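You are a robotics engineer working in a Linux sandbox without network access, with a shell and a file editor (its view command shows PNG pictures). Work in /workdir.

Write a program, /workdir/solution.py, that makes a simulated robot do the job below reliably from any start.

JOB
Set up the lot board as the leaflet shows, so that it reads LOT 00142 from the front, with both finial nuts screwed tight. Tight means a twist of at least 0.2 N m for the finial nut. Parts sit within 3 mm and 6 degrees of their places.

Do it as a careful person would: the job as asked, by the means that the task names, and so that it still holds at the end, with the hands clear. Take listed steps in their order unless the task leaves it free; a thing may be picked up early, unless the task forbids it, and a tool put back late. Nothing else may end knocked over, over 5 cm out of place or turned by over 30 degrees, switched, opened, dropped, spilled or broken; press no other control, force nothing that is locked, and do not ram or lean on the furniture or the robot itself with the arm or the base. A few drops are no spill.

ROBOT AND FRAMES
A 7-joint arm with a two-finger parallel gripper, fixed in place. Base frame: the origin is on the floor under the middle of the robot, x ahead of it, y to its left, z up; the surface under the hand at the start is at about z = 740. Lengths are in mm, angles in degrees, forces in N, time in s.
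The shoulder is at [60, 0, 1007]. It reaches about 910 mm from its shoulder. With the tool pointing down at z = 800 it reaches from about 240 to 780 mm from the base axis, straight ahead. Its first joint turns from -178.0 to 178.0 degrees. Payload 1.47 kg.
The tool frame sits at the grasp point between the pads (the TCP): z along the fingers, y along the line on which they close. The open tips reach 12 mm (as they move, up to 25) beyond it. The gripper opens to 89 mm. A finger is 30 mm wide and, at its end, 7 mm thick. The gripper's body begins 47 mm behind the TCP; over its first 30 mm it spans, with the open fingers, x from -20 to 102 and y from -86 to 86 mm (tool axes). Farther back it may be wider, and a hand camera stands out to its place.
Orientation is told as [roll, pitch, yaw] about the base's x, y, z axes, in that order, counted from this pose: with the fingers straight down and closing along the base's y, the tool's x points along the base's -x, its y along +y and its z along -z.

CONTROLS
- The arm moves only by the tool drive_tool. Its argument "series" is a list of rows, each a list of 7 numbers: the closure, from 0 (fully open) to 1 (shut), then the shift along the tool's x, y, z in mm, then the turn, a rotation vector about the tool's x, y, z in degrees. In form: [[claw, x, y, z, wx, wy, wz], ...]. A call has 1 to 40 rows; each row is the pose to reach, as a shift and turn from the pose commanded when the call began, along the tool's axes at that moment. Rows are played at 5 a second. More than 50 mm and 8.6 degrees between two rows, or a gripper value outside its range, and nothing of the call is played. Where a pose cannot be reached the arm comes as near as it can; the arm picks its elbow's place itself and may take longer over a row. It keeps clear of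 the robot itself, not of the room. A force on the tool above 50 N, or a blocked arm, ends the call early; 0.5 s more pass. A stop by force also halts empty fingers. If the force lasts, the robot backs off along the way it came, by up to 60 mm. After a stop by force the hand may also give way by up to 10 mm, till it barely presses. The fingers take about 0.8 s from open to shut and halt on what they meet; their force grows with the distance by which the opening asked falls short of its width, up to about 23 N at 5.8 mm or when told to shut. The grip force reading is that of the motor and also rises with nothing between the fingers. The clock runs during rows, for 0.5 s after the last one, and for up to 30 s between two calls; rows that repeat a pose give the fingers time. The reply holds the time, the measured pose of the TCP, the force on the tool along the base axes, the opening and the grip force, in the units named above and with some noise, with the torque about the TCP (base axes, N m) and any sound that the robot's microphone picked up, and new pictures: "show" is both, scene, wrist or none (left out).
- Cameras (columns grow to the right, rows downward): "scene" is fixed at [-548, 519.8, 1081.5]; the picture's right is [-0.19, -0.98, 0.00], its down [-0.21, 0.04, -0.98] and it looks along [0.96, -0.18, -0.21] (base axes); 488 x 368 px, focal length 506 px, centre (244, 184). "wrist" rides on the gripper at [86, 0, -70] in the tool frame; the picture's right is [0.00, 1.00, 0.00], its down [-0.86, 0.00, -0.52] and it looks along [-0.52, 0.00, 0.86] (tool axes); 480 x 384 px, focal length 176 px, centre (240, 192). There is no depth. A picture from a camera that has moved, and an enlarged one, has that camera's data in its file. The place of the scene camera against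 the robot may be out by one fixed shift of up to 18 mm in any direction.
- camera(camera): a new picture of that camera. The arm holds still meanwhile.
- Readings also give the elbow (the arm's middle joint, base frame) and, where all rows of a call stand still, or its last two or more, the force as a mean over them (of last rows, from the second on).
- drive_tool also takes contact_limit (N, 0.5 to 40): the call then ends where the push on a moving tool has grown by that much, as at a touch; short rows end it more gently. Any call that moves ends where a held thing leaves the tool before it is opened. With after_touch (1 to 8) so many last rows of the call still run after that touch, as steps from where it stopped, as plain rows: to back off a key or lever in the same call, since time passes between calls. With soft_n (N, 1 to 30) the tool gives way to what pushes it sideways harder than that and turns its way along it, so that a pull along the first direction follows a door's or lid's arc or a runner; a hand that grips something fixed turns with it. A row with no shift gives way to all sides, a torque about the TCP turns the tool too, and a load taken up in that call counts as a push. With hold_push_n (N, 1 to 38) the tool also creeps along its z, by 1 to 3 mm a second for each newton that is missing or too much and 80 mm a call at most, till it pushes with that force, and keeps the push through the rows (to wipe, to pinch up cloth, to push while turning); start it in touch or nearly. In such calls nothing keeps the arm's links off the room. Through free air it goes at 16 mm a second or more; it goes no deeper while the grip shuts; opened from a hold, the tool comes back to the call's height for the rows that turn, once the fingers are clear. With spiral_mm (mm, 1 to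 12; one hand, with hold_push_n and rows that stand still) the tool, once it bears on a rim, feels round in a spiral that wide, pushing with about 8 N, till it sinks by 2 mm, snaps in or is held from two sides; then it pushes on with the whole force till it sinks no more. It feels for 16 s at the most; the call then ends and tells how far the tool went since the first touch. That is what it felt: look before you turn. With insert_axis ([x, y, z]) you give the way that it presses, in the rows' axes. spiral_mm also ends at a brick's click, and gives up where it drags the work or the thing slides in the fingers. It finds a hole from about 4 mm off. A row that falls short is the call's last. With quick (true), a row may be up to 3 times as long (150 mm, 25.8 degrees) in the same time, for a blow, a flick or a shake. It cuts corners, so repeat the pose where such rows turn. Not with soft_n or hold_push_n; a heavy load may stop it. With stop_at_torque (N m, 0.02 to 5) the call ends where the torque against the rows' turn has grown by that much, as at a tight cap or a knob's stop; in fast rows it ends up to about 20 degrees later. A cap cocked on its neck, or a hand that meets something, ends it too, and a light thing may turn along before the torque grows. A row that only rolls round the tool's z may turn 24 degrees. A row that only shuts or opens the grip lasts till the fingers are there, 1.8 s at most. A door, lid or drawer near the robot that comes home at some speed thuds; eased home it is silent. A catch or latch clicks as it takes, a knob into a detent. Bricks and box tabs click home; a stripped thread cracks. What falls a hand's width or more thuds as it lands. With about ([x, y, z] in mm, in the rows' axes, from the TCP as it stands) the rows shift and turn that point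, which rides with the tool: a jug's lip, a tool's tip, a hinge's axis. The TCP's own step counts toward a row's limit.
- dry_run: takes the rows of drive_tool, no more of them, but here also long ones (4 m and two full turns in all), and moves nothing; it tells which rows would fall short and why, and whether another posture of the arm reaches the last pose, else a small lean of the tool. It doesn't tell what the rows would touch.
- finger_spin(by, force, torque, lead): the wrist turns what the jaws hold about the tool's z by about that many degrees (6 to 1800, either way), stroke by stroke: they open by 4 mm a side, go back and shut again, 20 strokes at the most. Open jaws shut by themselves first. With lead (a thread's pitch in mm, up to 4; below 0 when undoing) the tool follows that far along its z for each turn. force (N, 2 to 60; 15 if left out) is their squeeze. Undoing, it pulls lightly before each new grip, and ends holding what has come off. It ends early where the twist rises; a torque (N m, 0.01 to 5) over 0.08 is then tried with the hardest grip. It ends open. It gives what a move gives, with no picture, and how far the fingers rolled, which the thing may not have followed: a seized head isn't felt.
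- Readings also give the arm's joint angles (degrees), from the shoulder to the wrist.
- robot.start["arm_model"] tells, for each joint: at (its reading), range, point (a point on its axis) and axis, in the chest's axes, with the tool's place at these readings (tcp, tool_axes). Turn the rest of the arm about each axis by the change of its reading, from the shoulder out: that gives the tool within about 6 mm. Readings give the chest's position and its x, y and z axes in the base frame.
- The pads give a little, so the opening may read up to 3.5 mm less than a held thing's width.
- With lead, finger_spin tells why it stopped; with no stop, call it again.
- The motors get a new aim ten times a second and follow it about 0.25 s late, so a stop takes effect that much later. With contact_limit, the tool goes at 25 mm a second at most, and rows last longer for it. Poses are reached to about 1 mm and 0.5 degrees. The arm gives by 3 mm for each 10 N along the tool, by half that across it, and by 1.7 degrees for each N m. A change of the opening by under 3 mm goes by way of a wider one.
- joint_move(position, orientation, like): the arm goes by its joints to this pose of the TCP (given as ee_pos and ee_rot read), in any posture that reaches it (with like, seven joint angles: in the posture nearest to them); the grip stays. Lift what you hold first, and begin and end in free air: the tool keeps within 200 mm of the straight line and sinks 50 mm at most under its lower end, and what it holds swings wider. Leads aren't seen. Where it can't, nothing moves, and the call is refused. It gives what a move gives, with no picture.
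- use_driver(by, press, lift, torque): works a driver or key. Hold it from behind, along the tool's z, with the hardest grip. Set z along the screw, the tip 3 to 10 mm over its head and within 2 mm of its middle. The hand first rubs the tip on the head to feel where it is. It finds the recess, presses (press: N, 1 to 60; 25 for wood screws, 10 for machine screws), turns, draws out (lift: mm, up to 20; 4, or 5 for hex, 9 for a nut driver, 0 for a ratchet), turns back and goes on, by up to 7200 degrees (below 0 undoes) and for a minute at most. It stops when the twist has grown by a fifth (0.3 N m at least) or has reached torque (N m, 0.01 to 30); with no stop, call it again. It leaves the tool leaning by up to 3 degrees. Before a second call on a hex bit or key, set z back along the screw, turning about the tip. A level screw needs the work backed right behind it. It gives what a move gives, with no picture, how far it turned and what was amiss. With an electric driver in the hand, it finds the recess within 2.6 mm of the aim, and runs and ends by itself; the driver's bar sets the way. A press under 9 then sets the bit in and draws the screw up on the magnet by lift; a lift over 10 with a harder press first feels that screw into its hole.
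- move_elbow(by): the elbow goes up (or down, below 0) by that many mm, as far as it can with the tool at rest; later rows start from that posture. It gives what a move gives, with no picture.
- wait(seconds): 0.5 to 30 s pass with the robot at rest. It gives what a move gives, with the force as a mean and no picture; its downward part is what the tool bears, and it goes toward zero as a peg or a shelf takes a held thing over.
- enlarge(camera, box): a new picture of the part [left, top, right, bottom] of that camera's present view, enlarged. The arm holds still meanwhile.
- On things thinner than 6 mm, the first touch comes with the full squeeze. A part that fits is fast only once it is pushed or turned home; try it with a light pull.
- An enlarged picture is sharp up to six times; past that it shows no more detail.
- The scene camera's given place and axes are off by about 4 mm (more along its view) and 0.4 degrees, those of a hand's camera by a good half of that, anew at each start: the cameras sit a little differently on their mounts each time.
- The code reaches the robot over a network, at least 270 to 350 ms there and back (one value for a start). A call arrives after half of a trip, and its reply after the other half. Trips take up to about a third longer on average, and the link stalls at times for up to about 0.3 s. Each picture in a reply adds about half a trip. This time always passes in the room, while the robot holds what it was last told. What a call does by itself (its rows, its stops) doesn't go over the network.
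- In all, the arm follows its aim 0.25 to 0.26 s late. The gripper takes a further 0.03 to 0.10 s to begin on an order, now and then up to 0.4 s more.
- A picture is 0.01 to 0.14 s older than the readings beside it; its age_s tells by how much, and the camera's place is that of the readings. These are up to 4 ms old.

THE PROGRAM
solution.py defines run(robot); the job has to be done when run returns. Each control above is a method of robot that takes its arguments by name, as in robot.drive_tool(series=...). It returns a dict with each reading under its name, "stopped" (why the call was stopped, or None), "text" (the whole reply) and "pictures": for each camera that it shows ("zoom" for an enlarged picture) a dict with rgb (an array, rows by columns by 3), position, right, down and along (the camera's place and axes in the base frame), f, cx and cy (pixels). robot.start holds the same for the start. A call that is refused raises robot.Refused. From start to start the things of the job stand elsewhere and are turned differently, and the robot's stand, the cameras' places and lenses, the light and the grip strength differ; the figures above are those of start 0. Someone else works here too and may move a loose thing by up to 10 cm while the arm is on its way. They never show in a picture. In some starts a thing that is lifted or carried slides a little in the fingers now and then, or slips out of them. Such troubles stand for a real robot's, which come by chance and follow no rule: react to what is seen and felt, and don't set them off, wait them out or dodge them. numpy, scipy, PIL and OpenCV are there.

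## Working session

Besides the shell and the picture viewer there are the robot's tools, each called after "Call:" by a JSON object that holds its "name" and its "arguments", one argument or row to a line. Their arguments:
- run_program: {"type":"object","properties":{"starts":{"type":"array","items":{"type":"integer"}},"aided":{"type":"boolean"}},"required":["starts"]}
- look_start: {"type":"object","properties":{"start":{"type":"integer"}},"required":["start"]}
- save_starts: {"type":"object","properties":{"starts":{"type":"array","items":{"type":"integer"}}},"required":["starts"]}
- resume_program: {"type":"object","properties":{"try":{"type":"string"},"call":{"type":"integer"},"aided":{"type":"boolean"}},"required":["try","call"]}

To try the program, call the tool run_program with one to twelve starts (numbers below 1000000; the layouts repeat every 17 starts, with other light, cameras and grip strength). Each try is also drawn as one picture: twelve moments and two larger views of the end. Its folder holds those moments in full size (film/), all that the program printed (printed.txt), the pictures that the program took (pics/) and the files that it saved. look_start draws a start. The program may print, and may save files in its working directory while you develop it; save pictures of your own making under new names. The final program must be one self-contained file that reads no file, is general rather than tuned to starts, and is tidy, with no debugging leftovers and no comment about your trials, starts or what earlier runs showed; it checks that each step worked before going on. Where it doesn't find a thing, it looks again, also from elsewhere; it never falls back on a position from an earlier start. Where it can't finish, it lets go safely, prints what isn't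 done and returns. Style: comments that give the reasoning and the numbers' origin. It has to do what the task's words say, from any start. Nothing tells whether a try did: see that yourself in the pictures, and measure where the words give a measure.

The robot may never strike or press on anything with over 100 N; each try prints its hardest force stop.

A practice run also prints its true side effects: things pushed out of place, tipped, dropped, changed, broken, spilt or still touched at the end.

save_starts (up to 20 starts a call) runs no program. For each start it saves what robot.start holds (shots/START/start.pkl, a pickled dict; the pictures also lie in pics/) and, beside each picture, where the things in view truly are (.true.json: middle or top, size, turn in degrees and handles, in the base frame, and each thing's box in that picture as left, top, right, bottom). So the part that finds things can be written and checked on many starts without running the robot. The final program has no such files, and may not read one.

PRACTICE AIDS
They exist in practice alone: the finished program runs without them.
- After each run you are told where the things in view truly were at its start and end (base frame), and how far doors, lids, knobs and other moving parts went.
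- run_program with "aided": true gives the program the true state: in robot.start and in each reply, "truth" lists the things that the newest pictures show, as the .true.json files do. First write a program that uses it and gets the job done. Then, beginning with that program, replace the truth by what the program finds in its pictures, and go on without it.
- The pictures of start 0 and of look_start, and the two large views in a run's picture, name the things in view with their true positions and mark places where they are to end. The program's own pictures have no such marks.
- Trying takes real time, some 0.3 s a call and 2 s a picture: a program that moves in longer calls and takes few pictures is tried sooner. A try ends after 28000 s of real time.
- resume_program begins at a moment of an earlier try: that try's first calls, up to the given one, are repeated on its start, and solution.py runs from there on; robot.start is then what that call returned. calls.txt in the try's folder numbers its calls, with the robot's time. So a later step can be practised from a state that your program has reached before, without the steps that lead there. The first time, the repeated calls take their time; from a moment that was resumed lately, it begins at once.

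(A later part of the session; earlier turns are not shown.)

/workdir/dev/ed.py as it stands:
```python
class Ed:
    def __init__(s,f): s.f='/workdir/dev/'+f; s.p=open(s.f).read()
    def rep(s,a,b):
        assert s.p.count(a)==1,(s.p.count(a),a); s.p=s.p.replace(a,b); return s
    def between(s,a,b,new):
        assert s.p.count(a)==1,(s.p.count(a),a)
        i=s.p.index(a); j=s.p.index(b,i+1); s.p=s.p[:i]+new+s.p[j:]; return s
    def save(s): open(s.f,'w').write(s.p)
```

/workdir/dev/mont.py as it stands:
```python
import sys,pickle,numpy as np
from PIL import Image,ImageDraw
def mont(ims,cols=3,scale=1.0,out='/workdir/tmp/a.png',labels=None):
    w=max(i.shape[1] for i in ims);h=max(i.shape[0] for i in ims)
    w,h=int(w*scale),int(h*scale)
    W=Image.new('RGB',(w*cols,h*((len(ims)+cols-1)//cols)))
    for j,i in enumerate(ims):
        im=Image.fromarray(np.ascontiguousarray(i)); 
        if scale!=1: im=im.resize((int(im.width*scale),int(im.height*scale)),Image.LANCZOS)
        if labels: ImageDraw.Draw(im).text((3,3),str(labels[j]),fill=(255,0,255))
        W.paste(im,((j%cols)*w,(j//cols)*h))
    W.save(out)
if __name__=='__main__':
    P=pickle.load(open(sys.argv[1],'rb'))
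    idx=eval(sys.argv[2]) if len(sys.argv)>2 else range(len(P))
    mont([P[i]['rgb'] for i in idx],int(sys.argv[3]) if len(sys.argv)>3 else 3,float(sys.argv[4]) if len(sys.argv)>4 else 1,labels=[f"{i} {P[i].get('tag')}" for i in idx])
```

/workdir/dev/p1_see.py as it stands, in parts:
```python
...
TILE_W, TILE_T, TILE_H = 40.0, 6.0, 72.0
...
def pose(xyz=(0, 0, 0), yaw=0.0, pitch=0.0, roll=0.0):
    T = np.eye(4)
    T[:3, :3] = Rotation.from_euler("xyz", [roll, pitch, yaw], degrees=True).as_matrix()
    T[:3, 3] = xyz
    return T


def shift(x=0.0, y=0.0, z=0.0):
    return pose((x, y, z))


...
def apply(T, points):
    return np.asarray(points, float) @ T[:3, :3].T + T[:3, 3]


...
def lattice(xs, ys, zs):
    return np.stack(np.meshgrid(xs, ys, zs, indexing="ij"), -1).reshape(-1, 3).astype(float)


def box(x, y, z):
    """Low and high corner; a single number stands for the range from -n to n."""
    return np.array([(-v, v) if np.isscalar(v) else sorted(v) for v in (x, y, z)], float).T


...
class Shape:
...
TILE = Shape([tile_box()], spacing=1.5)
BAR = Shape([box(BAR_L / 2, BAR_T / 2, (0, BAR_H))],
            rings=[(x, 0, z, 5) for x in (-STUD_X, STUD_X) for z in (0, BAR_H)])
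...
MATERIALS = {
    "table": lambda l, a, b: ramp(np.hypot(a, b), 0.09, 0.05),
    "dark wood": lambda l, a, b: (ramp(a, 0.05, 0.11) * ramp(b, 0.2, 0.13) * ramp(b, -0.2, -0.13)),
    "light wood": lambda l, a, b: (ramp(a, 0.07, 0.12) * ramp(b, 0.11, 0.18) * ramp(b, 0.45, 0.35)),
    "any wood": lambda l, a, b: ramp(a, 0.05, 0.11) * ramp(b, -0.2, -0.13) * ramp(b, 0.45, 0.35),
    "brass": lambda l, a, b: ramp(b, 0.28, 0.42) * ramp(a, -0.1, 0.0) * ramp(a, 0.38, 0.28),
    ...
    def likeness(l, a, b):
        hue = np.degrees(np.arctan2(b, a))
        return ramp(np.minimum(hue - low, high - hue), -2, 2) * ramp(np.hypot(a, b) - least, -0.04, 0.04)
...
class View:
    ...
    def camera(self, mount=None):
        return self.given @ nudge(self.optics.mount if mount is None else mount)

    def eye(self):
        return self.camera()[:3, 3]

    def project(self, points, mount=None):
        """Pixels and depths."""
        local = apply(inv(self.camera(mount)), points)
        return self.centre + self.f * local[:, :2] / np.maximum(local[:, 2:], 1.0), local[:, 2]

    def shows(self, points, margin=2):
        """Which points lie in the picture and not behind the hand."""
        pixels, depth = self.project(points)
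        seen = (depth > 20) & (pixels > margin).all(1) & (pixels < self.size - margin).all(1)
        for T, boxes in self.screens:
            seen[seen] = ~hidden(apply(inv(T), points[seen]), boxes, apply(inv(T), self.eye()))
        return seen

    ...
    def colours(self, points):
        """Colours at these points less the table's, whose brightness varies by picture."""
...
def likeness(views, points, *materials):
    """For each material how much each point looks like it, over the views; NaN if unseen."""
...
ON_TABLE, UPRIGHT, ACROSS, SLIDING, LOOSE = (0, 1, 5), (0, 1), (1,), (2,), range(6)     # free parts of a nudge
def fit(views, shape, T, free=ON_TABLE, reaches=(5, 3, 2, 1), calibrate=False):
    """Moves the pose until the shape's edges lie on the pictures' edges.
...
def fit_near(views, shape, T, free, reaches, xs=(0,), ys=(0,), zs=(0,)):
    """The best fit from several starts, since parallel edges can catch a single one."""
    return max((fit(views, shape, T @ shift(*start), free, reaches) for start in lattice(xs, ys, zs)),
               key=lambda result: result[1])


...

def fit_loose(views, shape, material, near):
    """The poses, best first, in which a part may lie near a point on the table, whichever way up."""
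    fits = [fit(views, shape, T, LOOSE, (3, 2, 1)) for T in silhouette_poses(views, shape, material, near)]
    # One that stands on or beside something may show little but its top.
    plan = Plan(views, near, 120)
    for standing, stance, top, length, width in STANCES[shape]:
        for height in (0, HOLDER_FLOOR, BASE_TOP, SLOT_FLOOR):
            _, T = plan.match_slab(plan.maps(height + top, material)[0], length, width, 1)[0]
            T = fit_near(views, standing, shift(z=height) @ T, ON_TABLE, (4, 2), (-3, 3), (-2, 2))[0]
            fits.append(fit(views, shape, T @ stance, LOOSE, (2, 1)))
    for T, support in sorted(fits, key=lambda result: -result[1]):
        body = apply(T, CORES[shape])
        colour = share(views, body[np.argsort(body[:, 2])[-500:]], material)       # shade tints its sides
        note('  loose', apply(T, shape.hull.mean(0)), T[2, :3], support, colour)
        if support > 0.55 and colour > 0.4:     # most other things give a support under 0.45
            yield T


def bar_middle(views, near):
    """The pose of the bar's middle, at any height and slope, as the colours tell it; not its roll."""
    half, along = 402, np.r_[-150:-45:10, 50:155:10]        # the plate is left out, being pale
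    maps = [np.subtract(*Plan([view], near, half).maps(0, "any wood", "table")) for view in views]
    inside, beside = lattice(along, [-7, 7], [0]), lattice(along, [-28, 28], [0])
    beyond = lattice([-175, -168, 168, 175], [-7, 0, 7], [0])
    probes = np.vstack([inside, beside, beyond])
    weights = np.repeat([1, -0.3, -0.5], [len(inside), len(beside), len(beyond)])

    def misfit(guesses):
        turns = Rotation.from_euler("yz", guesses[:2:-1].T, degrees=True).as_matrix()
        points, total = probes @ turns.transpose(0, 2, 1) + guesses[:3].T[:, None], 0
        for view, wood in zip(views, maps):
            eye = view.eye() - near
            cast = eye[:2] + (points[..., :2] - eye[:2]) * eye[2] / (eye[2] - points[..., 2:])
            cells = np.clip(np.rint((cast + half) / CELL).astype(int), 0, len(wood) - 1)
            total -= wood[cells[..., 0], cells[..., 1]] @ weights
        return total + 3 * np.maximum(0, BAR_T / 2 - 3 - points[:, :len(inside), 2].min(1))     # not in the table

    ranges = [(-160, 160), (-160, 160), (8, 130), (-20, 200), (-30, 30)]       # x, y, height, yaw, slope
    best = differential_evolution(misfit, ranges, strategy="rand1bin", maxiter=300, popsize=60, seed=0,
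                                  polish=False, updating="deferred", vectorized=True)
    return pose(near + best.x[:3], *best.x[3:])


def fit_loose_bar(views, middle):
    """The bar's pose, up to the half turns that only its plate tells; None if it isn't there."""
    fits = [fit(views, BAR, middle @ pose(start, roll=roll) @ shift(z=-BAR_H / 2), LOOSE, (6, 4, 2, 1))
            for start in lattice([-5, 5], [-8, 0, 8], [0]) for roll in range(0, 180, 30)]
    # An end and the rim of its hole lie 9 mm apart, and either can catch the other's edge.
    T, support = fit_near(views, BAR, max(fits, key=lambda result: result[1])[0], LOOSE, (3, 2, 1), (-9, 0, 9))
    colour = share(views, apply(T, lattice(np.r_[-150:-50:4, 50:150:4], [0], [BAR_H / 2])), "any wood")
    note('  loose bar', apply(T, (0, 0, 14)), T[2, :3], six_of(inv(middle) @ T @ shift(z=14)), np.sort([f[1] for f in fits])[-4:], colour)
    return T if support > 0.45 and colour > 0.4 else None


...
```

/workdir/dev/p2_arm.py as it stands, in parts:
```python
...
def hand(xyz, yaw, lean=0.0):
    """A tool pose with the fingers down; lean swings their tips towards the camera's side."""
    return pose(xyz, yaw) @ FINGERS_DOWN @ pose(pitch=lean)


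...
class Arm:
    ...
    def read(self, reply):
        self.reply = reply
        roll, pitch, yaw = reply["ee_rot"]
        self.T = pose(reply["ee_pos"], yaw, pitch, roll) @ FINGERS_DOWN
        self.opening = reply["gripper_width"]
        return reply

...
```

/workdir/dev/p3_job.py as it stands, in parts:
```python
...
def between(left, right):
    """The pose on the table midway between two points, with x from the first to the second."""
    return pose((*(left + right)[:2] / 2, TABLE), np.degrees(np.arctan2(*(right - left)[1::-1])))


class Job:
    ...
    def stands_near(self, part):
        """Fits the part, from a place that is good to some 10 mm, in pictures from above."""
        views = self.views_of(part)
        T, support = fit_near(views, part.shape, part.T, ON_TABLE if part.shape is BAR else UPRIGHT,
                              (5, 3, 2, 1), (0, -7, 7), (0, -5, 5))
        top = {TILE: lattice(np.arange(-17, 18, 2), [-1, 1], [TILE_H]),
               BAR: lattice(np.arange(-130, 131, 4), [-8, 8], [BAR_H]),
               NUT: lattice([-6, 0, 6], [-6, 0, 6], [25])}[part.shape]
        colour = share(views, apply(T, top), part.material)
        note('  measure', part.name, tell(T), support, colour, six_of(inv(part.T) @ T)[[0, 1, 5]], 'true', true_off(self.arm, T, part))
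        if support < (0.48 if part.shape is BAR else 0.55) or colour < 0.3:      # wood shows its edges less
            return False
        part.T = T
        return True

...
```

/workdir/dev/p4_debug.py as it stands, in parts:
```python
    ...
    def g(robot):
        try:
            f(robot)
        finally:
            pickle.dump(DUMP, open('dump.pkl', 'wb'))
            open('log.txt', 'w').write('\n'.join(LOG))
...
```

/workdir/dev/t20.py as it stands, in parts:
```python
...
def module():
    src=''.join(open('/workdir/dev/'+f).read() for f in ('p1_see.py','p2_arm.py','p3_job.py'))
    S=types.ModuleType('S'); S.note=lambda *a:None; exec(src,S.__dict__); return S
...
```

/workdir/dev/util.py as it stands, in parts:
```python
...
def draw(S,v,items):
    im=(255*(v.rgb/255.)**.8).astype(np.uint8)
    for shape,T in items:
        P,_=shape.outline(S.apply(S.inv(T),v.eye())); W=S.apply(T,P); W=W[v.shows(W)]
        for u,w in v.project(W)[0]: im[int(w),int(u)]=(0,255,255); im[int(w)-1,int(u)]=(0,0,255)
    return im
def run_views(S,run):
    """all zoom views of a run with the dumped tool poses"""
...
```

View /workdir/tmp/a.png

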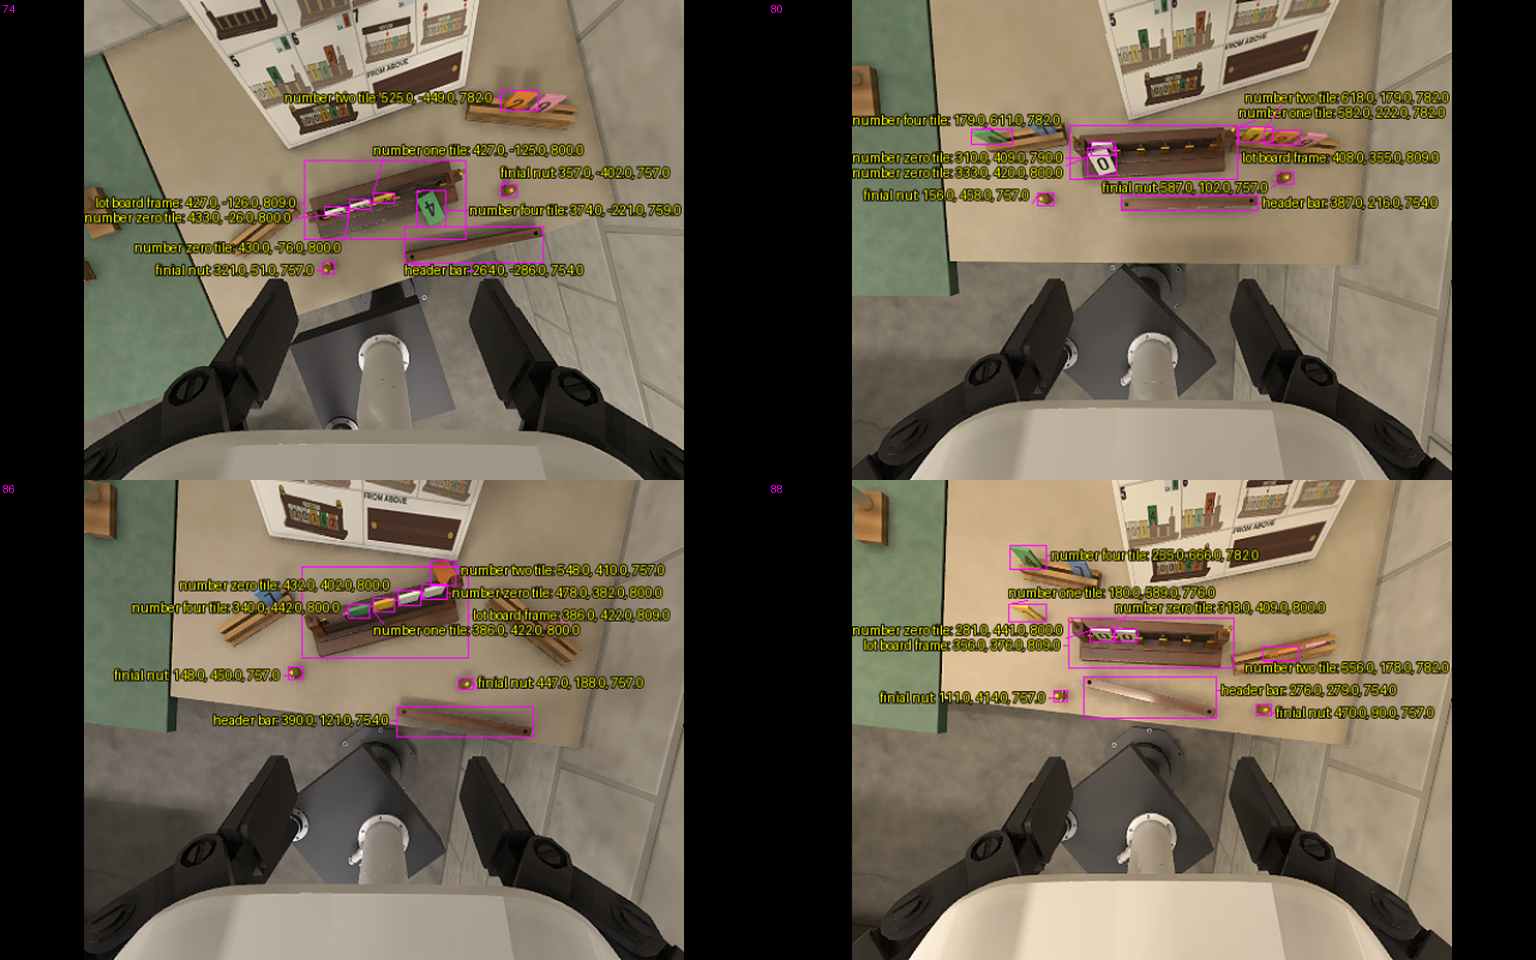

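```bash
cd /workdir && awk '/FORCED/{f=1} f' runs/053_start74/log.txt | grep -E 'loose|patches .' | cut -c1-120 | head -8; awk '/FORCED/{n++} n==2' runs/053_start80/log.txt | grep -E 'loose|patches .' | awk '$NF>0.3 || /patch/' | cut -c1-120 | head -24; grep -E 'measure tile 1|grip tile 1' runs/053_start88/log.txt | tail -8; grep -E 'survey' runs/053_start86/log.txt
```

```text
  patches [371.0, -224.0, 2860.0]
  loose [369.15, -216.52, 773.72] [0.41, -0.25, 0.88] 0.4 0.6
  loose [369.78, -216.36, 775.08] [-0.4, 0.26, 0.88] 0.37 0.6
  loose [385.9, -221.4, 776.85] [0.01, 0.03, 1.0] 0.32 0.54
  loose [388.32, -216.83, 785.24] [-0.01, 0.0, 1.0] 0.32 0.47
  loose [368.6, -216.37, 774.3] [-0.35, 0.26, 0.9] 0.3 0.6
  loose [368.58, -216.37, 774.33] [-0.34, 0.26, 0.9] 0.3 0.6
  loose [368.59, -216.44, 774.44] [-0.35, 0.26, 0.9] 0.3 0.59
  patches [299.0, 411.0, 1220.0] [502.0, 582.0, 704.0]
  loose [301.4, 408.25, 776.72] [-0.12, -0.03, 0.99] 0.32 0.38
  loose [321.17, 405.64, 782.54] [-1.0, -0.01, -0.01] 0.31 0.48
  loose [301.44, 407.96, 776.44] [0.13, 0.03, 0.99] 0.31 0.37
  loose [301.42, 413.62, 773.07] [-1.0, 0.01, -0.01] 0.29 0.48
  loose [301.69, 407.9, 776.16] [-0.13, -0.03, 0.99] 0.29 0.38
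  loose [301.38, 408.27, 776.52] [-0.12, -0.03, 0.99] 0.29 0.37
  loose [301.48, 407.96, 776.35] [0.12, 0.03, 0.99] 0.29 0.38
  loose [308.85, 417.85, 775.92] [0.01, -0.01, 1.0] 0.28 0.86
  loose [316.73, 410.97, 788.72] [-0.01, -0.02, 1.0] 0.27 0.65
  loose [304.59, 415.61, 764.57] [-1.0, 0.03, -0.01] 0.27 0.54
  loose [321.65, 411.16, 783.84] [0.0, 0.03, 1.0] 0.25 0.93
  loose [315.74, 412.72, 758.62] [-1.0, -0.0, -0.04] 0.25 0.62
  loose [304.57, 419.8, 799.73] [0.02, 0.01, 1.0] 0.24 0.61
  loose [479.55, 559.28, 807.03] [-0.74, 0.53, 0.42] 0.21 0.98
  loose [482.91, 565.73, 775.47] [0.99, -0.11, 0.07] 0.16 1.0
  loose [473.18, 543.56, 761.9] [-0.97, -0.23, -0.01] 0.16 0.88
  loose [466.17, 530.31, 777.67] [0.0, -0.12, 0.99] 0.13 0.98
  loose [475.4, 549.15, 761.71] [-0.96, -0.27, 0.01] 0.11 0.8
  loose [478.46, 563.77, 798.19] [0.93, 0.1, -0.36] 0.08 0.99
  loose [481.98, 564.84, 779.6] [-1.0, -0.02, -0.03] 0.07 1.0
  loose [477.4, 563.71, 803.63] [-0.93, 0.12, 0.34] 0.04 0.96
  loose [475.44, 544.12, 759.75] [-0.98, -0.18, -0.01] 0.02 1.0
  loose [469.13, 544.08, 766.15] [-0.92, -0.36, 0.13] 0.0 0.48
  measure tile 1 [359.26, 373.5, 764.0, -41.23] 0.84 0.0 [3.36, 0.01, 0.0] true None
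  measure tile 1 [391.44, 346.09, 764.0, -41.23] 0.84 0.0 [-4.37, 0.6, 0.0] true None
  grip tile 1 52.5 -1.0 1.61 44.78 roll -57.85 -87.07
  measure tile 1 [180.93, 589.01, 740.0, -43.74] 1.0 0.0 [0.07, 0.16, 0.0] true None
  grip tile 1 52.5 -1.0 1.6 44.71 roll -56.95 -87.07
  measure tile 1 [180.67, 588.91, 740.0, -44.68] 1.0 0.0 [-0.21, -0.54, 0.0] true None
  grip tile 1 52.5 -1.0 1.6 44.96 roll -56.77 -87.07
  measure tile 1 [180.97, 589.13, 740.0, -44.82] 1.0 0.0 [0.2, 0.07, -0.0] true None
survey 3 frame [386.34, 422.51, 740.0, 156.61] bar [390.63, 123.69, 740.0, 133.11] nuts [444.73, 188.43, 740.0, -0.0] [150.73, 452.43, 740.0, -0.0] leaflet [444.73, 572.43, 740.0, -45.0]
```

```bash
cd /workdir && cat runs/0[2-5][0-9]_start*/log.txt | grep -E 'measure tile' | sed -E 's/.*tile ([0-9]) \[[^,]*, [^,]*, ([0-9.]*),[^]]*\] ([0-9.]+) ([0-9.]+).*/\1 \2 \3 \4/' | awk '$4<0.7{print $1,int($2),$3,$4}' | sort -k2,2n -k3,3n | uniq -c | awk '{printf "%s x(%s z%s s%s c%s); ",$1,$2,$3,$4,$5}'; echo; grep -E 'measure tile 1|holder' runs/053_start88/log.txt | head -12; cd dev; cat > t36.py <<'EOF'
import sys,glob,re,types,pickle
import numpy as np
from util import *
S=types.ModuleType('S'); S.note=lambda *a:None; exec(open('p1_see.py').read(),S.__dict__)
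V=run_views(S,'053_start88')
T=S.pose((180.9,589,740),-44)
top=S.apply(T,S.lattice(np.arange(-17,18,2),[-1,1],[72]))
print(V[0].optics.tint)
idx=[]
for i,v in list(enumerate(V))[-8:]:
    if v.shows(top).all():
        c=np.median(v.colours(top),0); px=v.project(top)[0].mean(0).astype(int); print(i,c.round(2),np.hypot(c[1],c[2]).round(2),np.degrees(np.arctan2(c[2],c[1])).round(),v.rgb[px[1],px[0]]); idx.append(i)
EOF
python3 t36.py
```

```text
3 x(1 z740 s1.0 c0.0); 1 x(1 z740 s1.0 c0.63); 1 x(0 z746 s0.18 c0.01); 1 x(0 z746 s0.22 c0.59); 1 x(0 z746 s0.25 c0.22); 1 x(0 z746 s0.64 c0.0); 1 x(4 z746 s0.7 c0.0); 1 x(0 z746 s0.81 c0.0); 2 x(0 z746 s0.82 c0.0); 1 x(0 z746 s0.83 c0.0); 1 x(0 z746 s0.87 c0.0); 2 x(0 z746 s0.88 c0.0); 3 x(0 z746 s1.0 c0.0); 1 x(0 z746 s1.0 c0.21); 1 x(0 z746 s1.0 c0.33); 1 x(2 z764 s0.66 c0.0); 1 x(4 z764 s0.67 c0.0); 1 x(1 z764 s0.69 c0.11); 1 x(2 z764 s0.73 c0.0); 1 x(4 z764 s0.74 c0.0); 1 x(1 z764 s0.75 c0.11); 1 x(0 z764 s0.78 c0.0); 1 x(0 z764 s0.81 c0.0); 1 x(0 z764 s0.82 c0.03); 1 x(0 z764 s0.82 c0.08); 2 x(1 z764 s0.82 c0.0); 1 x(4 z764 s0.82 c0.0); 3 x(0 z764 s0.83 c0.0); 1 x(0 z764 s0.83 c0.01); 7 x(1 z764 s0.83 c0.0); 1 x(4 z764 s0.83 c0.0); 8 x(0 z764 s0.84 c0.0); 1 x(0 z764 s0.84 c0.04); 1 x(0 z764 s0.84 c0.06); 2 x(0 z764 s0.84 c0.19); 1 x(0 z764 s0.84 c0.36); 12 x(1 z764 s0.84 c0.0); 1 x(2 z764 s0.84 c0.0); 2 x(4 z764 s0.84 c0.0); 1 x(0 z764 s0.85 c0.0); 1 x(0 z764 s0.85 c0.02); 4 x(1 z764 s0.85 c0.0); 3 x(1 z764 s0.86 c0.0); 1 x(0 z764 s0.87 c0.0); 3 x(1 z764 s0.87 c0.0); 2 x(2 z764 s0.87 c0.0); 1 x(4 z764 s0.87 c0.0); 1 x(1 z764 s0.89 c0.0); 
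holders ([577.0, 165.0, 740.0, 154.0], 4, [('0', -82), ('9', -32), ('2', 25), ('1', 83)]) ([288.0, 619.0, 740.0, 131.0], 3, [('7', -57), ('0', 0), ('4', 55)])
 holder [579.3, 166.87, 740.0, 154.14] 0.53 [('0', -87), ('9', -31), ('2', 25), ('1', 82)]
 holder [291.31, 623.48, 740.0, 130.53] 0.65 [('7', -57), ('0', 0), ('4', 56)]
 holder [578.9, 166.95, 740.0, 154.14] 0.66 [('9', -31), ('2', 25), ('1', 81)]
  measure tile 1 [505.68, 202.53, 746.0, -25.86] 1.0 1.0 [-0.42, 0.08, 0.0] true None
  measure tile 1 [359.26, 373.5, 764.0, -41.23] 0.84 0.0 [3.36, 0.01, 0.0] true None
  measure tile 1 [391.44, 346.09, 764.0, -41.23] 0.84 0.0 [-4.37, 0.6, 0.0] true None
  measure tile 1 [180.93, 589.01, 740.0, -43.74] 1.0 0.0 [0.07, 0.16, 0.0] true None
  measure tile 1 [180.67, 588.91, 740.0, -44.68] 1.0 0.0 [-0.21, -0.54, 0.0] true None
  measure tile 1 [180.97, 589.13, 740.0, -44.82] 1.0 0.0 [0.2, 0.07, -0.0] true None
[5.054774   0.17552699 0.27650195]
60 [-0.09  0.01  0.82] 0.82 89.0 [255 210  64]
61 [0.08 0.02 0.48] 0.48 87.0 [254 207  92]
62 [-0.27  0.09  0.94] 0.95 84.0 [193 144  37]
63 [-0.04  0.02  0.68] 0.68 88.0 [255 208  74]
64 [0.02 0.02 0.53] 0.53 87.0 [254 206  87]
65 [-0.07  0.06  0.83] 0.83 86.0 [247 193  59]
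66 [ 0.07 -0.    0.48] 0.48 90.0 [255 212  95]
67 [0.08 0.05 0.59] 0.6 85.0 [253 200  70]
```

```bash
cd /workdir/dev && python3 - <<'EOF'
from ed import Ed
e=Ed('p3_job.py')
e.rep('''        if support < (0.48 if part.shape is BAR else 0.55) or colour < 0.3:      # wood shows its edges less
            return False
''','''        # Wood shows its edges less. Glare may bleach a part, but an empty slot's support stays under 0.9.
        if support < (0.95 if colour < 0.3 else 0.48 if part.shape is BAR else 0.55):
            return False
''')
e.save()
EOF
cat > t37.py <<'EOF'
# builds a set of examine triples from the runs' dumps
import sys,glob,re,types,pickle,json
import numpy as np
from util import *
S=types.ModuleType('S'); S.note=lambda *a:None; exec(open('p1_see.py').read(),S.__dict__)
def cases(run):
    V=run_views(S,run)
    log=open(f'/workdir/runs/{run}/log.txt').read()
    F=eval(re.findall(r'calibrate 0 (\[[^\]]*\])',log)[-1]); F=S.pose(F[:3],F[3])
    L=eval(re.findall(r'leaflet (\[[^\]]*\])',log)[-1]); L=S.pose(L[:3],L[3])
    m=re.findall(r'(?:FORCED|TROUBLE the) tile (\d)',log)
    if not m: return
    digit=m[0]; out=[]; i=14; seen=[]
    while i<len(V)-2:
        tri=V[i:i+3]
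        if all(590<v.f<760 and abs(v.eye()[2]-1044)<4 and v.e['load'] is None for v in tri):
            # point that the three pictures are centred on
            ps=[]
            for v in tri:
                C=v.camera(); d=C[:3,:3]@np.r_[(v.size/2-v.centre)/v.f,1]; ps.append(C[:3,3]+d*(740-C[2,3])/d[2])
            ps=np.array(ps)
            if np.ptp(ps,axis=0).max()<25:
                near=ps.mean(0)
                for v in tri:
                    v.screens+=[(F,[S.box(156,11,(0,98))]),(F,[S.box((-155,-129),13,(0,139))]),(F,[S.box((129,155),13,(0,139))]),(L@S.pose(roll=-27),[S.box(210,(0,90),(0,297))])]
                if all(np.linalg.norm(near-s)>12 for s in seen):
                    seen.append(near); yield dict(run=run,i=i,views=tri,near=near,digit=digit,F=F,L=L)
                i+=3; continue
        i+=1
RUNS=[r.split('/')[-1] for p in ('032','047','053','049','050','051') for r in sorted(glob.glob(f'/workdir/runs/{p}_start*'))]+['048_start151','044_start136']
if __name__=='__main__':
    import time
    res=[]
    for run in RUNS:
        for c in cases(run):
            t=time.time(); T=next(S.fit_loose(c['views'],S.TILE,c['digit'],c['near']),None)
            sup=None if T is None else S.fit(c['views'],S.TILE,T,S.LOOSE,(1,))[1]
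            print(run,c['i'],c['digit'],c['near'].round(),None if T is None else (S.apply(T,(0,0,36)).round(),T[2,:3].round(2),round(sup,2)),round(time.time()-t,1),flush=True)
EOF
nproc; OMP_NUM_THREADS=1 timeout 570 python3 t37.py > /workdir/tmp/base37.txt 2>&1; wc -l /workdir/tmp/base37.txt; grep -c None /workdir/tmp/base37.txt; grep None /workdir/tmp/base37.txt
```

```text
2
68 /workdir/tmp/base37.txt
15
032_start72 17 4 [471. 302. 740.] None 3.4
047_start80 104 0 [466. 347. 740.] None 2.6
047_start80 127 0 [323. 482. 740.] None 3.3
047_start81 23 0 [366. 294. 740.] None 2.9
047_start85 146 1 [295. 388. 740.] None 3.1
047_start87 43 2 [206. 561. 740.] None 3.2
047_start89 30 4 [408. 422. 740.] None 3.3
053_start80 49 0 [506. 580. 740.] None 3.1
053_start80 60 0 [299. 414. 740.] None 3.2
050_start151 19 0 [653. 332. 740.] None 3.0
050_start151 23 0 [633. 303. 740.] None 2.8
050_start151 65 0 [627. 315. 740.] None 2.9
051_start151 38 0 [647. 284. 740.] None 2.9
048_start151 38 0 [620. 330. 740.] None 3.0
048_start151 49 0 [599. 358. 740.] None 2.9
```

```bash
cd /workdir/dev && sed -i 's/590<v.f<760/520<v.f<800/; s/np.ptp(ps,axis=0).max()<25/np.ptp(ps,axis=0).max()<45/' t37.py && cat > t38.py <<'EOF'
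from t37 import *
import time
from scipy.optimize import differential_evolution
from scipy.spatial.transform import Rotation
lattice,Plan,CELL=S.lattice,S.Plan,S.CELL
def swept(views,material,near,seed=0):
    half=171
    maps=[]
    for view in views:
        m=S.likeness([view],Plan([view],near,half).cells,material)[0].reshape(2*half//3+1,-1)
        maps.append(np.nan_to_num(2*m-1))
    inside=lattice([-16,-6,6,16],[0],[-32,-16,0,16,32])
    beside=np.vstack([lattice([-27,27],[0],[-32,-16,0,16,32]),lattice([-16,0,16],[0],[-43,43])])
    probes=np.vstack([inside,beside]); weights=np.repeat([1,-0.7],[len(inside),len(beside)])
    def misfit(g):
        turns=Rotation.from_euler('yxz',g[3:].T,degrees=True).as_matrix()
        points,total=probes@turns.transpose(0,2,1)+g[:3].T[:,None],0
        for view,m in zip(views,maps):
            eye=view.eye()-near
            cast=eye[:2]+(points[...,:2]-eye[:2])*eye[2]/(eye[2]-points[...,2:])
            cells=np.clip(np.rint((cast+half)/CELL).astype(int),0,len(m)-1)
            total=total-m[cells[...,0],cells[...,1]]@weights
        return total+3*np.maximum(0,2-points[:,:len(inside),2].min(1))
    b=differential_evolution(misfit,[(-50,50),(-50,50),(2,75),(-90,90),(-100,0),(-180,180)],strategy='rand1bin',maxiter=300,popsize=40,seed=seed,polish=False,updating='deferred',vectorized=True)
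    T=np.eye(4); T[:3,:3]=Rotation.from_euler('yxz',b.x[3:],degrees=True).as_matrix(); T[:3,3]=near+b.x[:3]
    return T@S.shift(z=-36),b.fun
if __name__=='__main__':
  ims=[];labs=[]
  for run in sys.argv[1:]:
    for c in cases(run):
        old=next(S.fit_loose(c['views'],S.TILE,c['digit'],c['near']),None)
        if old is not None: continue
        t=time.time(); T0,f=swept(c['views'],c['digit'],c['near'])
        T,sup=S.fit_near(c['views'],S.TILE,T0,S.LOOSE,(5,3,2,1),ys=(-4,0,4))
        print(run,c['i'],c['near'].round(),round(f),S.apply(T0,(0,0,36)).round(),T0[2,:3].round(2),'->',S.apply(T,(0,0,36)).round(),T[2,:3].round(2),round(sup,2),round(time.time()-t,1),flush=True)
        ims+=[draw(S,v,[(S.TILE,T)]) for v in c['views']]; labs+=[f"{run} {c['i']}"]*3
  mont(ims,6,0.6,labels=labs)
EOF
OMP_NUM_THREADS=1 python3 t38.py 032_start72 047_start80 047_start81 047_start85 047_start87 047_start89 053_start74 053_start80
```

```text
032_start72 17 [471. 302. 740.] -46 [475. 295. 787.] [ 0.07 -0.34  0.94] -> [472. 292. 790.] [-0.   -0.34  0.94] 0.93 1.0
047_start80 104 [466. 347. 740.] -15 [462. 311. 793.] [ 0.02 -0.99 -0.14] -> [465. 312. 802.] [-0.17 -0.97 -0.15] 0.49 1.3
047_start80 127 [323. 482. 740.] -20 [313. 436. 799.] [-0.42 -0.87  0.24] -> [313. 438. 797.] [-0.48 -0.84  0.25] 0.44 1.2
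047_start81 23 [366. 294. 740.] -22 [400. 307. 803.] [-0.56 -0.81  0.15] -> [399. 307. 810.] [-0.68 -0.71  0.2 ] 0.42 1.2
047_start85 146 [295. 388. 740.] -43 [296. 393. 761.] [-0.08 -1.   -0.04] -> [298. 392. 761.] [ 0.2  -0.98  0.05] 0.92 1.0
047_start87 43 [206. 561. 740.] -8 [199. 558. 784.] [-0.96 -0.27  0.07] -> [200. 557. 780.] [-0.96 -0.28  0.  ] 0.38 1.2
047_start89 30 [408. 422. 740.] -48 [404. 417. 773.] [-0.07 -0.4   0.91] -> [407. 420. 769.] [-0.12 -0.42  0.9 ] 0.25 1.2
053_start80 49 [506. 580. 740.] -41 [502. 571. 759.] [-0.49 -0.86  0.15] -> [514. 573. 744.] [ 0.3  -0.95 -0.  ] 0.47 1.1
053_start80 60 [299. 414. 740.] -42 [301. 403. 777.] [ 0.22 -0.29  0.93] -> [307. 406. 780.] [ 0.17 -0.32  0.93] 0.44 1.2
```

View /workdir/tmp/a.png

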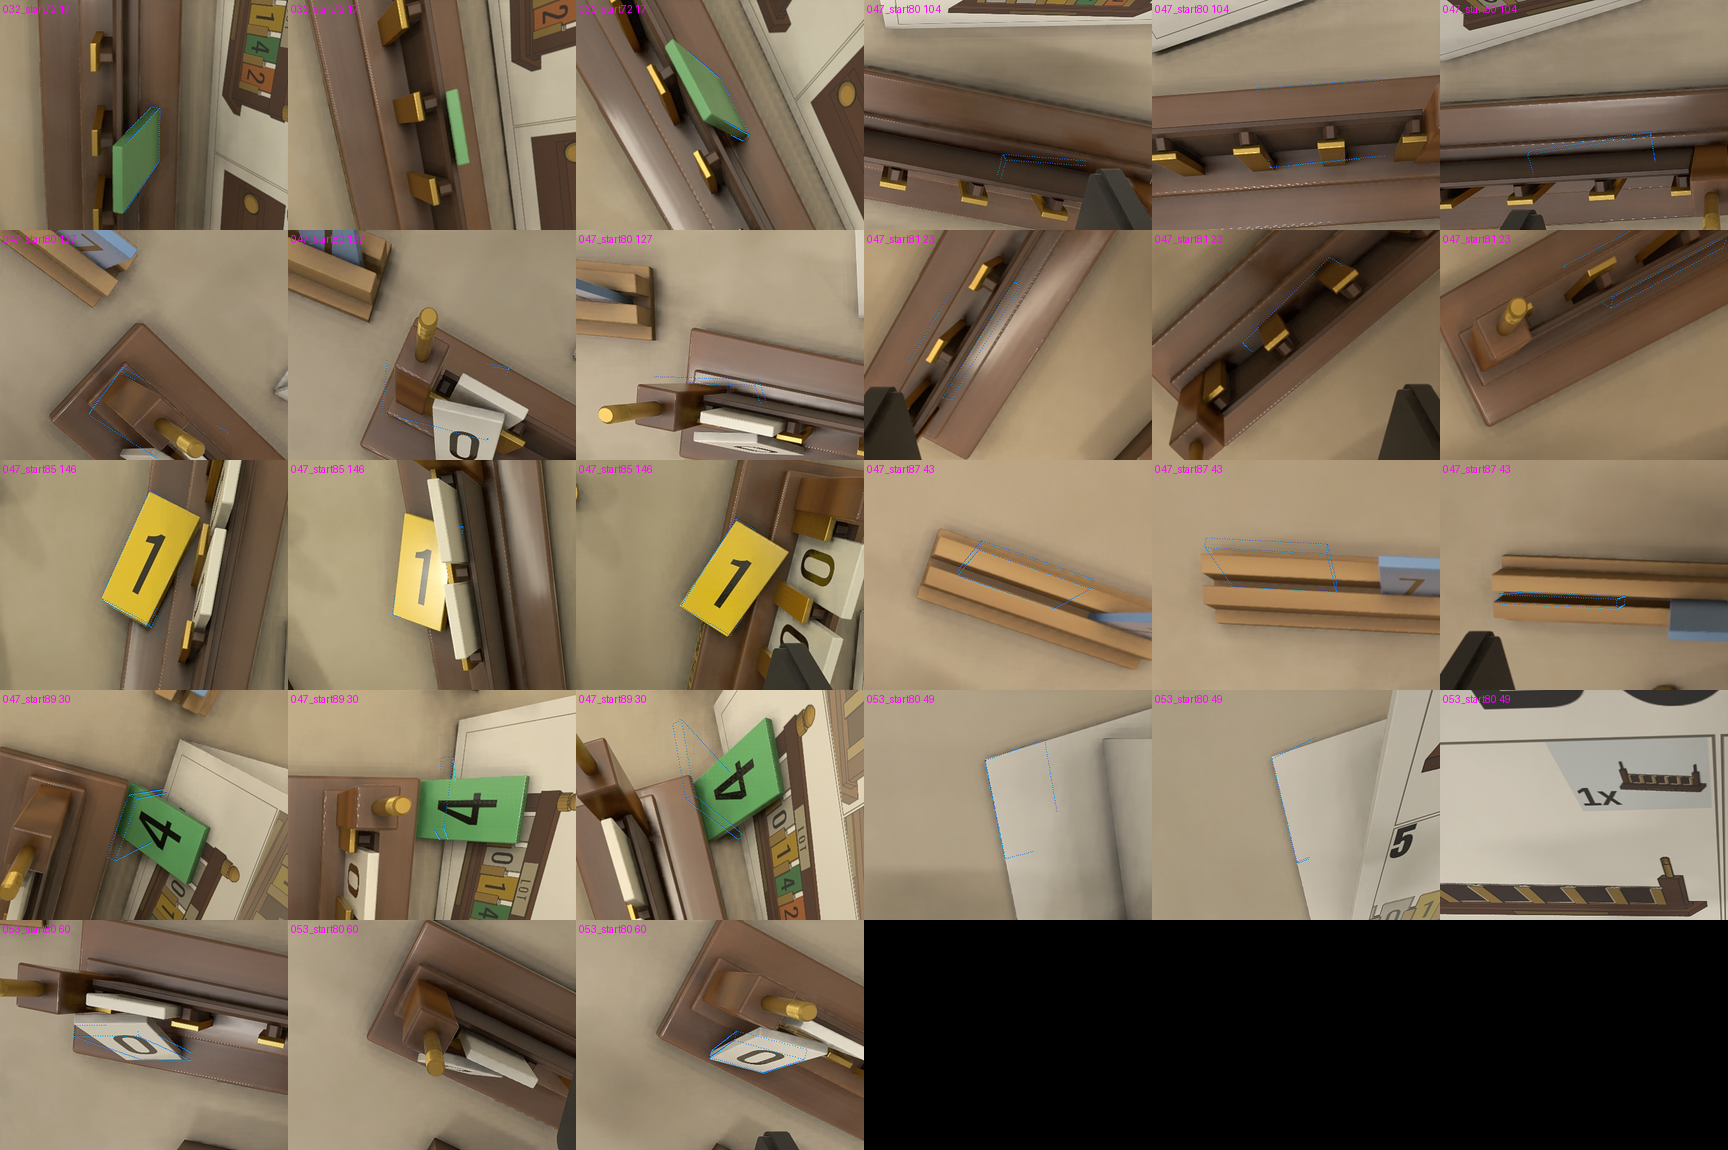

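```bash
cd /workdir/dev && cp p1_see.py p1_b053.py && cp p3_job.py p3_b053.py && python3 - <<'EOF'
from ed import Ed
e=Ed('p1_see.py')
e.between('def bar_middle(views, near):','def fit_loose_bar(','''def bar_middle(views, near):
    """The pose of the bar's middle, at any height and slope, as the colours tell it; not its roll."""
    along = np.r_[-150:-45:10, 50:155:10]        # the plate is left out, being pale
    maps = [np.subtract(*Plan([view], near, 402).maps(0, "any wood", "table")) for view in views]
    return best_cover(views, maps, near, [(1, lattice(along, [-7, 7], [0])), (-0.3, lattice(along, [-28, 28], [0])),
                                          (-0.5, lattice([-175, -168, 168, 175], [-7, 0, 7], [0]))],
                      [(-160, 160), (-160, 160), (8, 130), (-20, 200), (-30, 30)])


''')
e.rep('''def fit_loose(views, shape, material, near):''','''def best_cover(views, maps, near, probes, ranges):
    """The pose whose probes, cast onto the table from each view, gather the most from that view's map.

    probes are (weight, points), the first ones inside the part. ranges are those of x, y and height
    from near, then of yaw, pitch and perhaps roll.
    """
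    weights = np.concatenate([[weight] * len(points) for weight, points in probes])
    probes, inside = np.vstack([points for _, points in probes]), weights > 0

    def misfit(guesses):
        turns = Rotation.from_euler("xyz"[6 - len(ranges):], guesses[:2:-1].T, degrees=True).as_matrix()
        points, total = probes @ turns.transpose(0, 2, 1) + guesses[:3].T[:, None], 0
        for view, values in zip(views, maps):
            eye = view.eye() - near
            cast = eye[:2] + (points[..., :2] - eye[:2]) * eye[2] / (eye[2] - points[..., 2:])
            cells = np.clip(np.rint(cast / CELL).astype(int) + len(values) // 2, 0, len(values) - 1)
            total -= values[cells[..., 0], cells[..., 1]] @ weights
        return total + 3 * np.maximum(0, ranges[2][0] - points[:, inside, 2].min(1))       # not in the table

    best = differential_evolution(misfit, ranges, strategy="rand1bin", maxiter=300, popsize=60, seed=0,
                                  polish=False, updating="deferred", vectorized=True)
    return pose(near + best.x[:3], *best.x[3:])


def leaning_tiles(views, material, near):
    """Poses that the colours give for a tile that shows in part only, such as one that leans on something.

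    Its colour in front of another thing may be the tile or that thing, so both are tried.
    """
    cells, along = Plan(views, near, 171).cells, np.arange(-32, 33, 16)
    probes = [(1, lattice([-16, -6, 6, 16], [0], along)), (-0.7, lattice([-27, 27], [0], along)),
              (-0.7, lattice([-16, 0, 16], [0], [-43, 43]))]
    for trust in (0, 1):
        maps = []
        for view in views:
            like = MATERIALS[material](*view.colours(cells).T)
            maps.append(np.where(view.shows(cells), 2 * like - 1, trust * like * view.frames(cells)).reshape(115, -1))
        yield best_cover(views, maps, near, probes, [(-50, 50), (-50, 50), (2, 75), (-20, 200), (-90, 90),
                                                     (-100, 100)]) @ shift(z=-TILE_H / 2)


def fit_loose(views, shape, material, near):''')
e.rep('''    # One that stands on or beside something may show little but its top.
''','''    if shape is TILE:
        fits += [fit_near(views, TILE, T, LOOSE, (5, 3, 2, 1), ys=(-5, 0, 5), zs=(-6, 0, 6))
                 for T in leaning_tiles(views, material, near)]
    # One that stands on or beside something may show little but its top.
''')
e.rep('''    def shows(self, points, margin=2):
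        """Which points lie in the picture and not behind the hand."""
        pixels, depth = self.project(points)
        seen = (depth > 20) & (pixels > margin).all(1) & (pixels < self.size - margin).all(1)
''','''    def frames(self, points, margin=2):
        pixels, depth = self.project(points)
        return (depth > 20) & (pixels > margin).all(1) & (pixels < self.size - margin).all(1)

    def shows(self, points, margin=2):
        """Which points lie in the picture and not behind the hand."""
        seen = self.frames(points, margin)
''')
e.save()
EOF
cat > t38.py <<'EOF'
from t37 import *
import time
O=types.ModuleType('O'); O.note=lambda *a:None; exec(open('p1_b053.py').read(),O.__dict__)
ims=[];labs=[]
for run in sys.argv[1:]:
    for c in cases(run):
        old=next(O.fit_loose(c['views'],O.TILE,c['digit'],c['near']),None)
        if old is not None: continue
        t=time.time()
        out=[S.fit_near(c['views'],S.TILE,T,S.LOOSE,(5,3,2,1),ys=(-5,0,5),zs=(-6,0,6)) for T in S.leaning_tiles(c['views'],c['digit'],c['near'])]
        T,sup=max(out,key=lambda r:r[1]); t=time.time()-t
        new=next(S.fit_loose(c['views'],S.TILE,c['digit'],c['near']),None)
        print(run,c['i'],c['near'].round(),[round(r[1],2) for r in out],S.apply(T,(0,0,36)).round(),T[2,:3].round(2),new is not None,round(t,1),flush=True)
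        ims+=[draw(S,v,[(S.TILE,T)]) for v in c['views']]; labs+=[f"{run} {c['i']}"]*3
mont(ims,6,0.6,labels=labs)
EOF
python3 - <<'EOF'
import sys; sys.path.insert(0,'/workdir/dev')
import os; os.chdir('/workdir/dev')
from t37 import *
V=run_views(S,'053_start74')
print([(i,round(v.f),round(v.eye()[2])) for i,v in enumerate(V)][30:50])
EOF
OMP_NUM_THREADS=1 python3 t38.py 032_start72 047_start80 047_start81 047_start85 047_start87 047_start89 053_start74 053_start80
```

```text
[(30, 1055, 1038), (31, 301, 1135), (32, 721, 1038), (33, 689, 1038), (34, 631, 1038), (35, 301, 1135), (36, 726, 1038), (37, 703, 1038), (38, 649, 1038), (39, 301, 1134), (40, 301, 1134), (41, 718, 1038), (42, 696, 1038), (43, 649, 1039), (44, 301, 1134), (45, 301, 1132), (46, 301, 1134), (47, 301, 1137), (48, 301, 1137), (49, 1038, 1037)]
032_start72 17 [471. 302. 740.] [np.float64(0.93), np.float64(0.93)] [472. 292. 790.] [-0.   -0.34  0.94] False 3.5
047_start80 104 [466. 347. 740.] [np.float64(0.52), np.float64(0.59)] [445. 330. 788.] [ 0.2   0.98 -0.02] False 3.8
047_start80 127 [323. 482. 740.] [np.float64(0.45), np.float64(0.47)] [317. 436. 803.] [-0.06 -0.03  1.  ] False 4.4
047_start81 23 [366. 294. 740.] [np.float64(0.51), np.float64(0.43)] [397. 320. 822.] [-0.21  0.98  0.  ] False 4.2
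047_start85 146 [295. 388. 740.] [np.float64(0.89), np.float64(0.91)] [298. 392. 762.] [-0.21 -0.98 -0.05] False 3.7
047_start87 43 [206. 561. 740.] [np.float64(0.42), np.float64(0.42)] [200. 559. 772.] [-0.99 -0.15  0.  ] False 4.2
047_start89 30 [408. 422. 740.] [np.float64(0.33), np.float64(0.77)] [419. 427. 768.] [-0.02  0.68  0.74] True 3.4
053_start80 49 [506. 580. 740.] [np.float64(0.49), np.float64(0.47)] [515. 573. 744.] [-0.31 -0.95  0.  ] False 3.8
053_start80 60 [299. 414. 740.] [np.float64(0.98), np.float64(0.98)] [310. 409. 789.] [-0.    0.41  0.91] True 3.9
```

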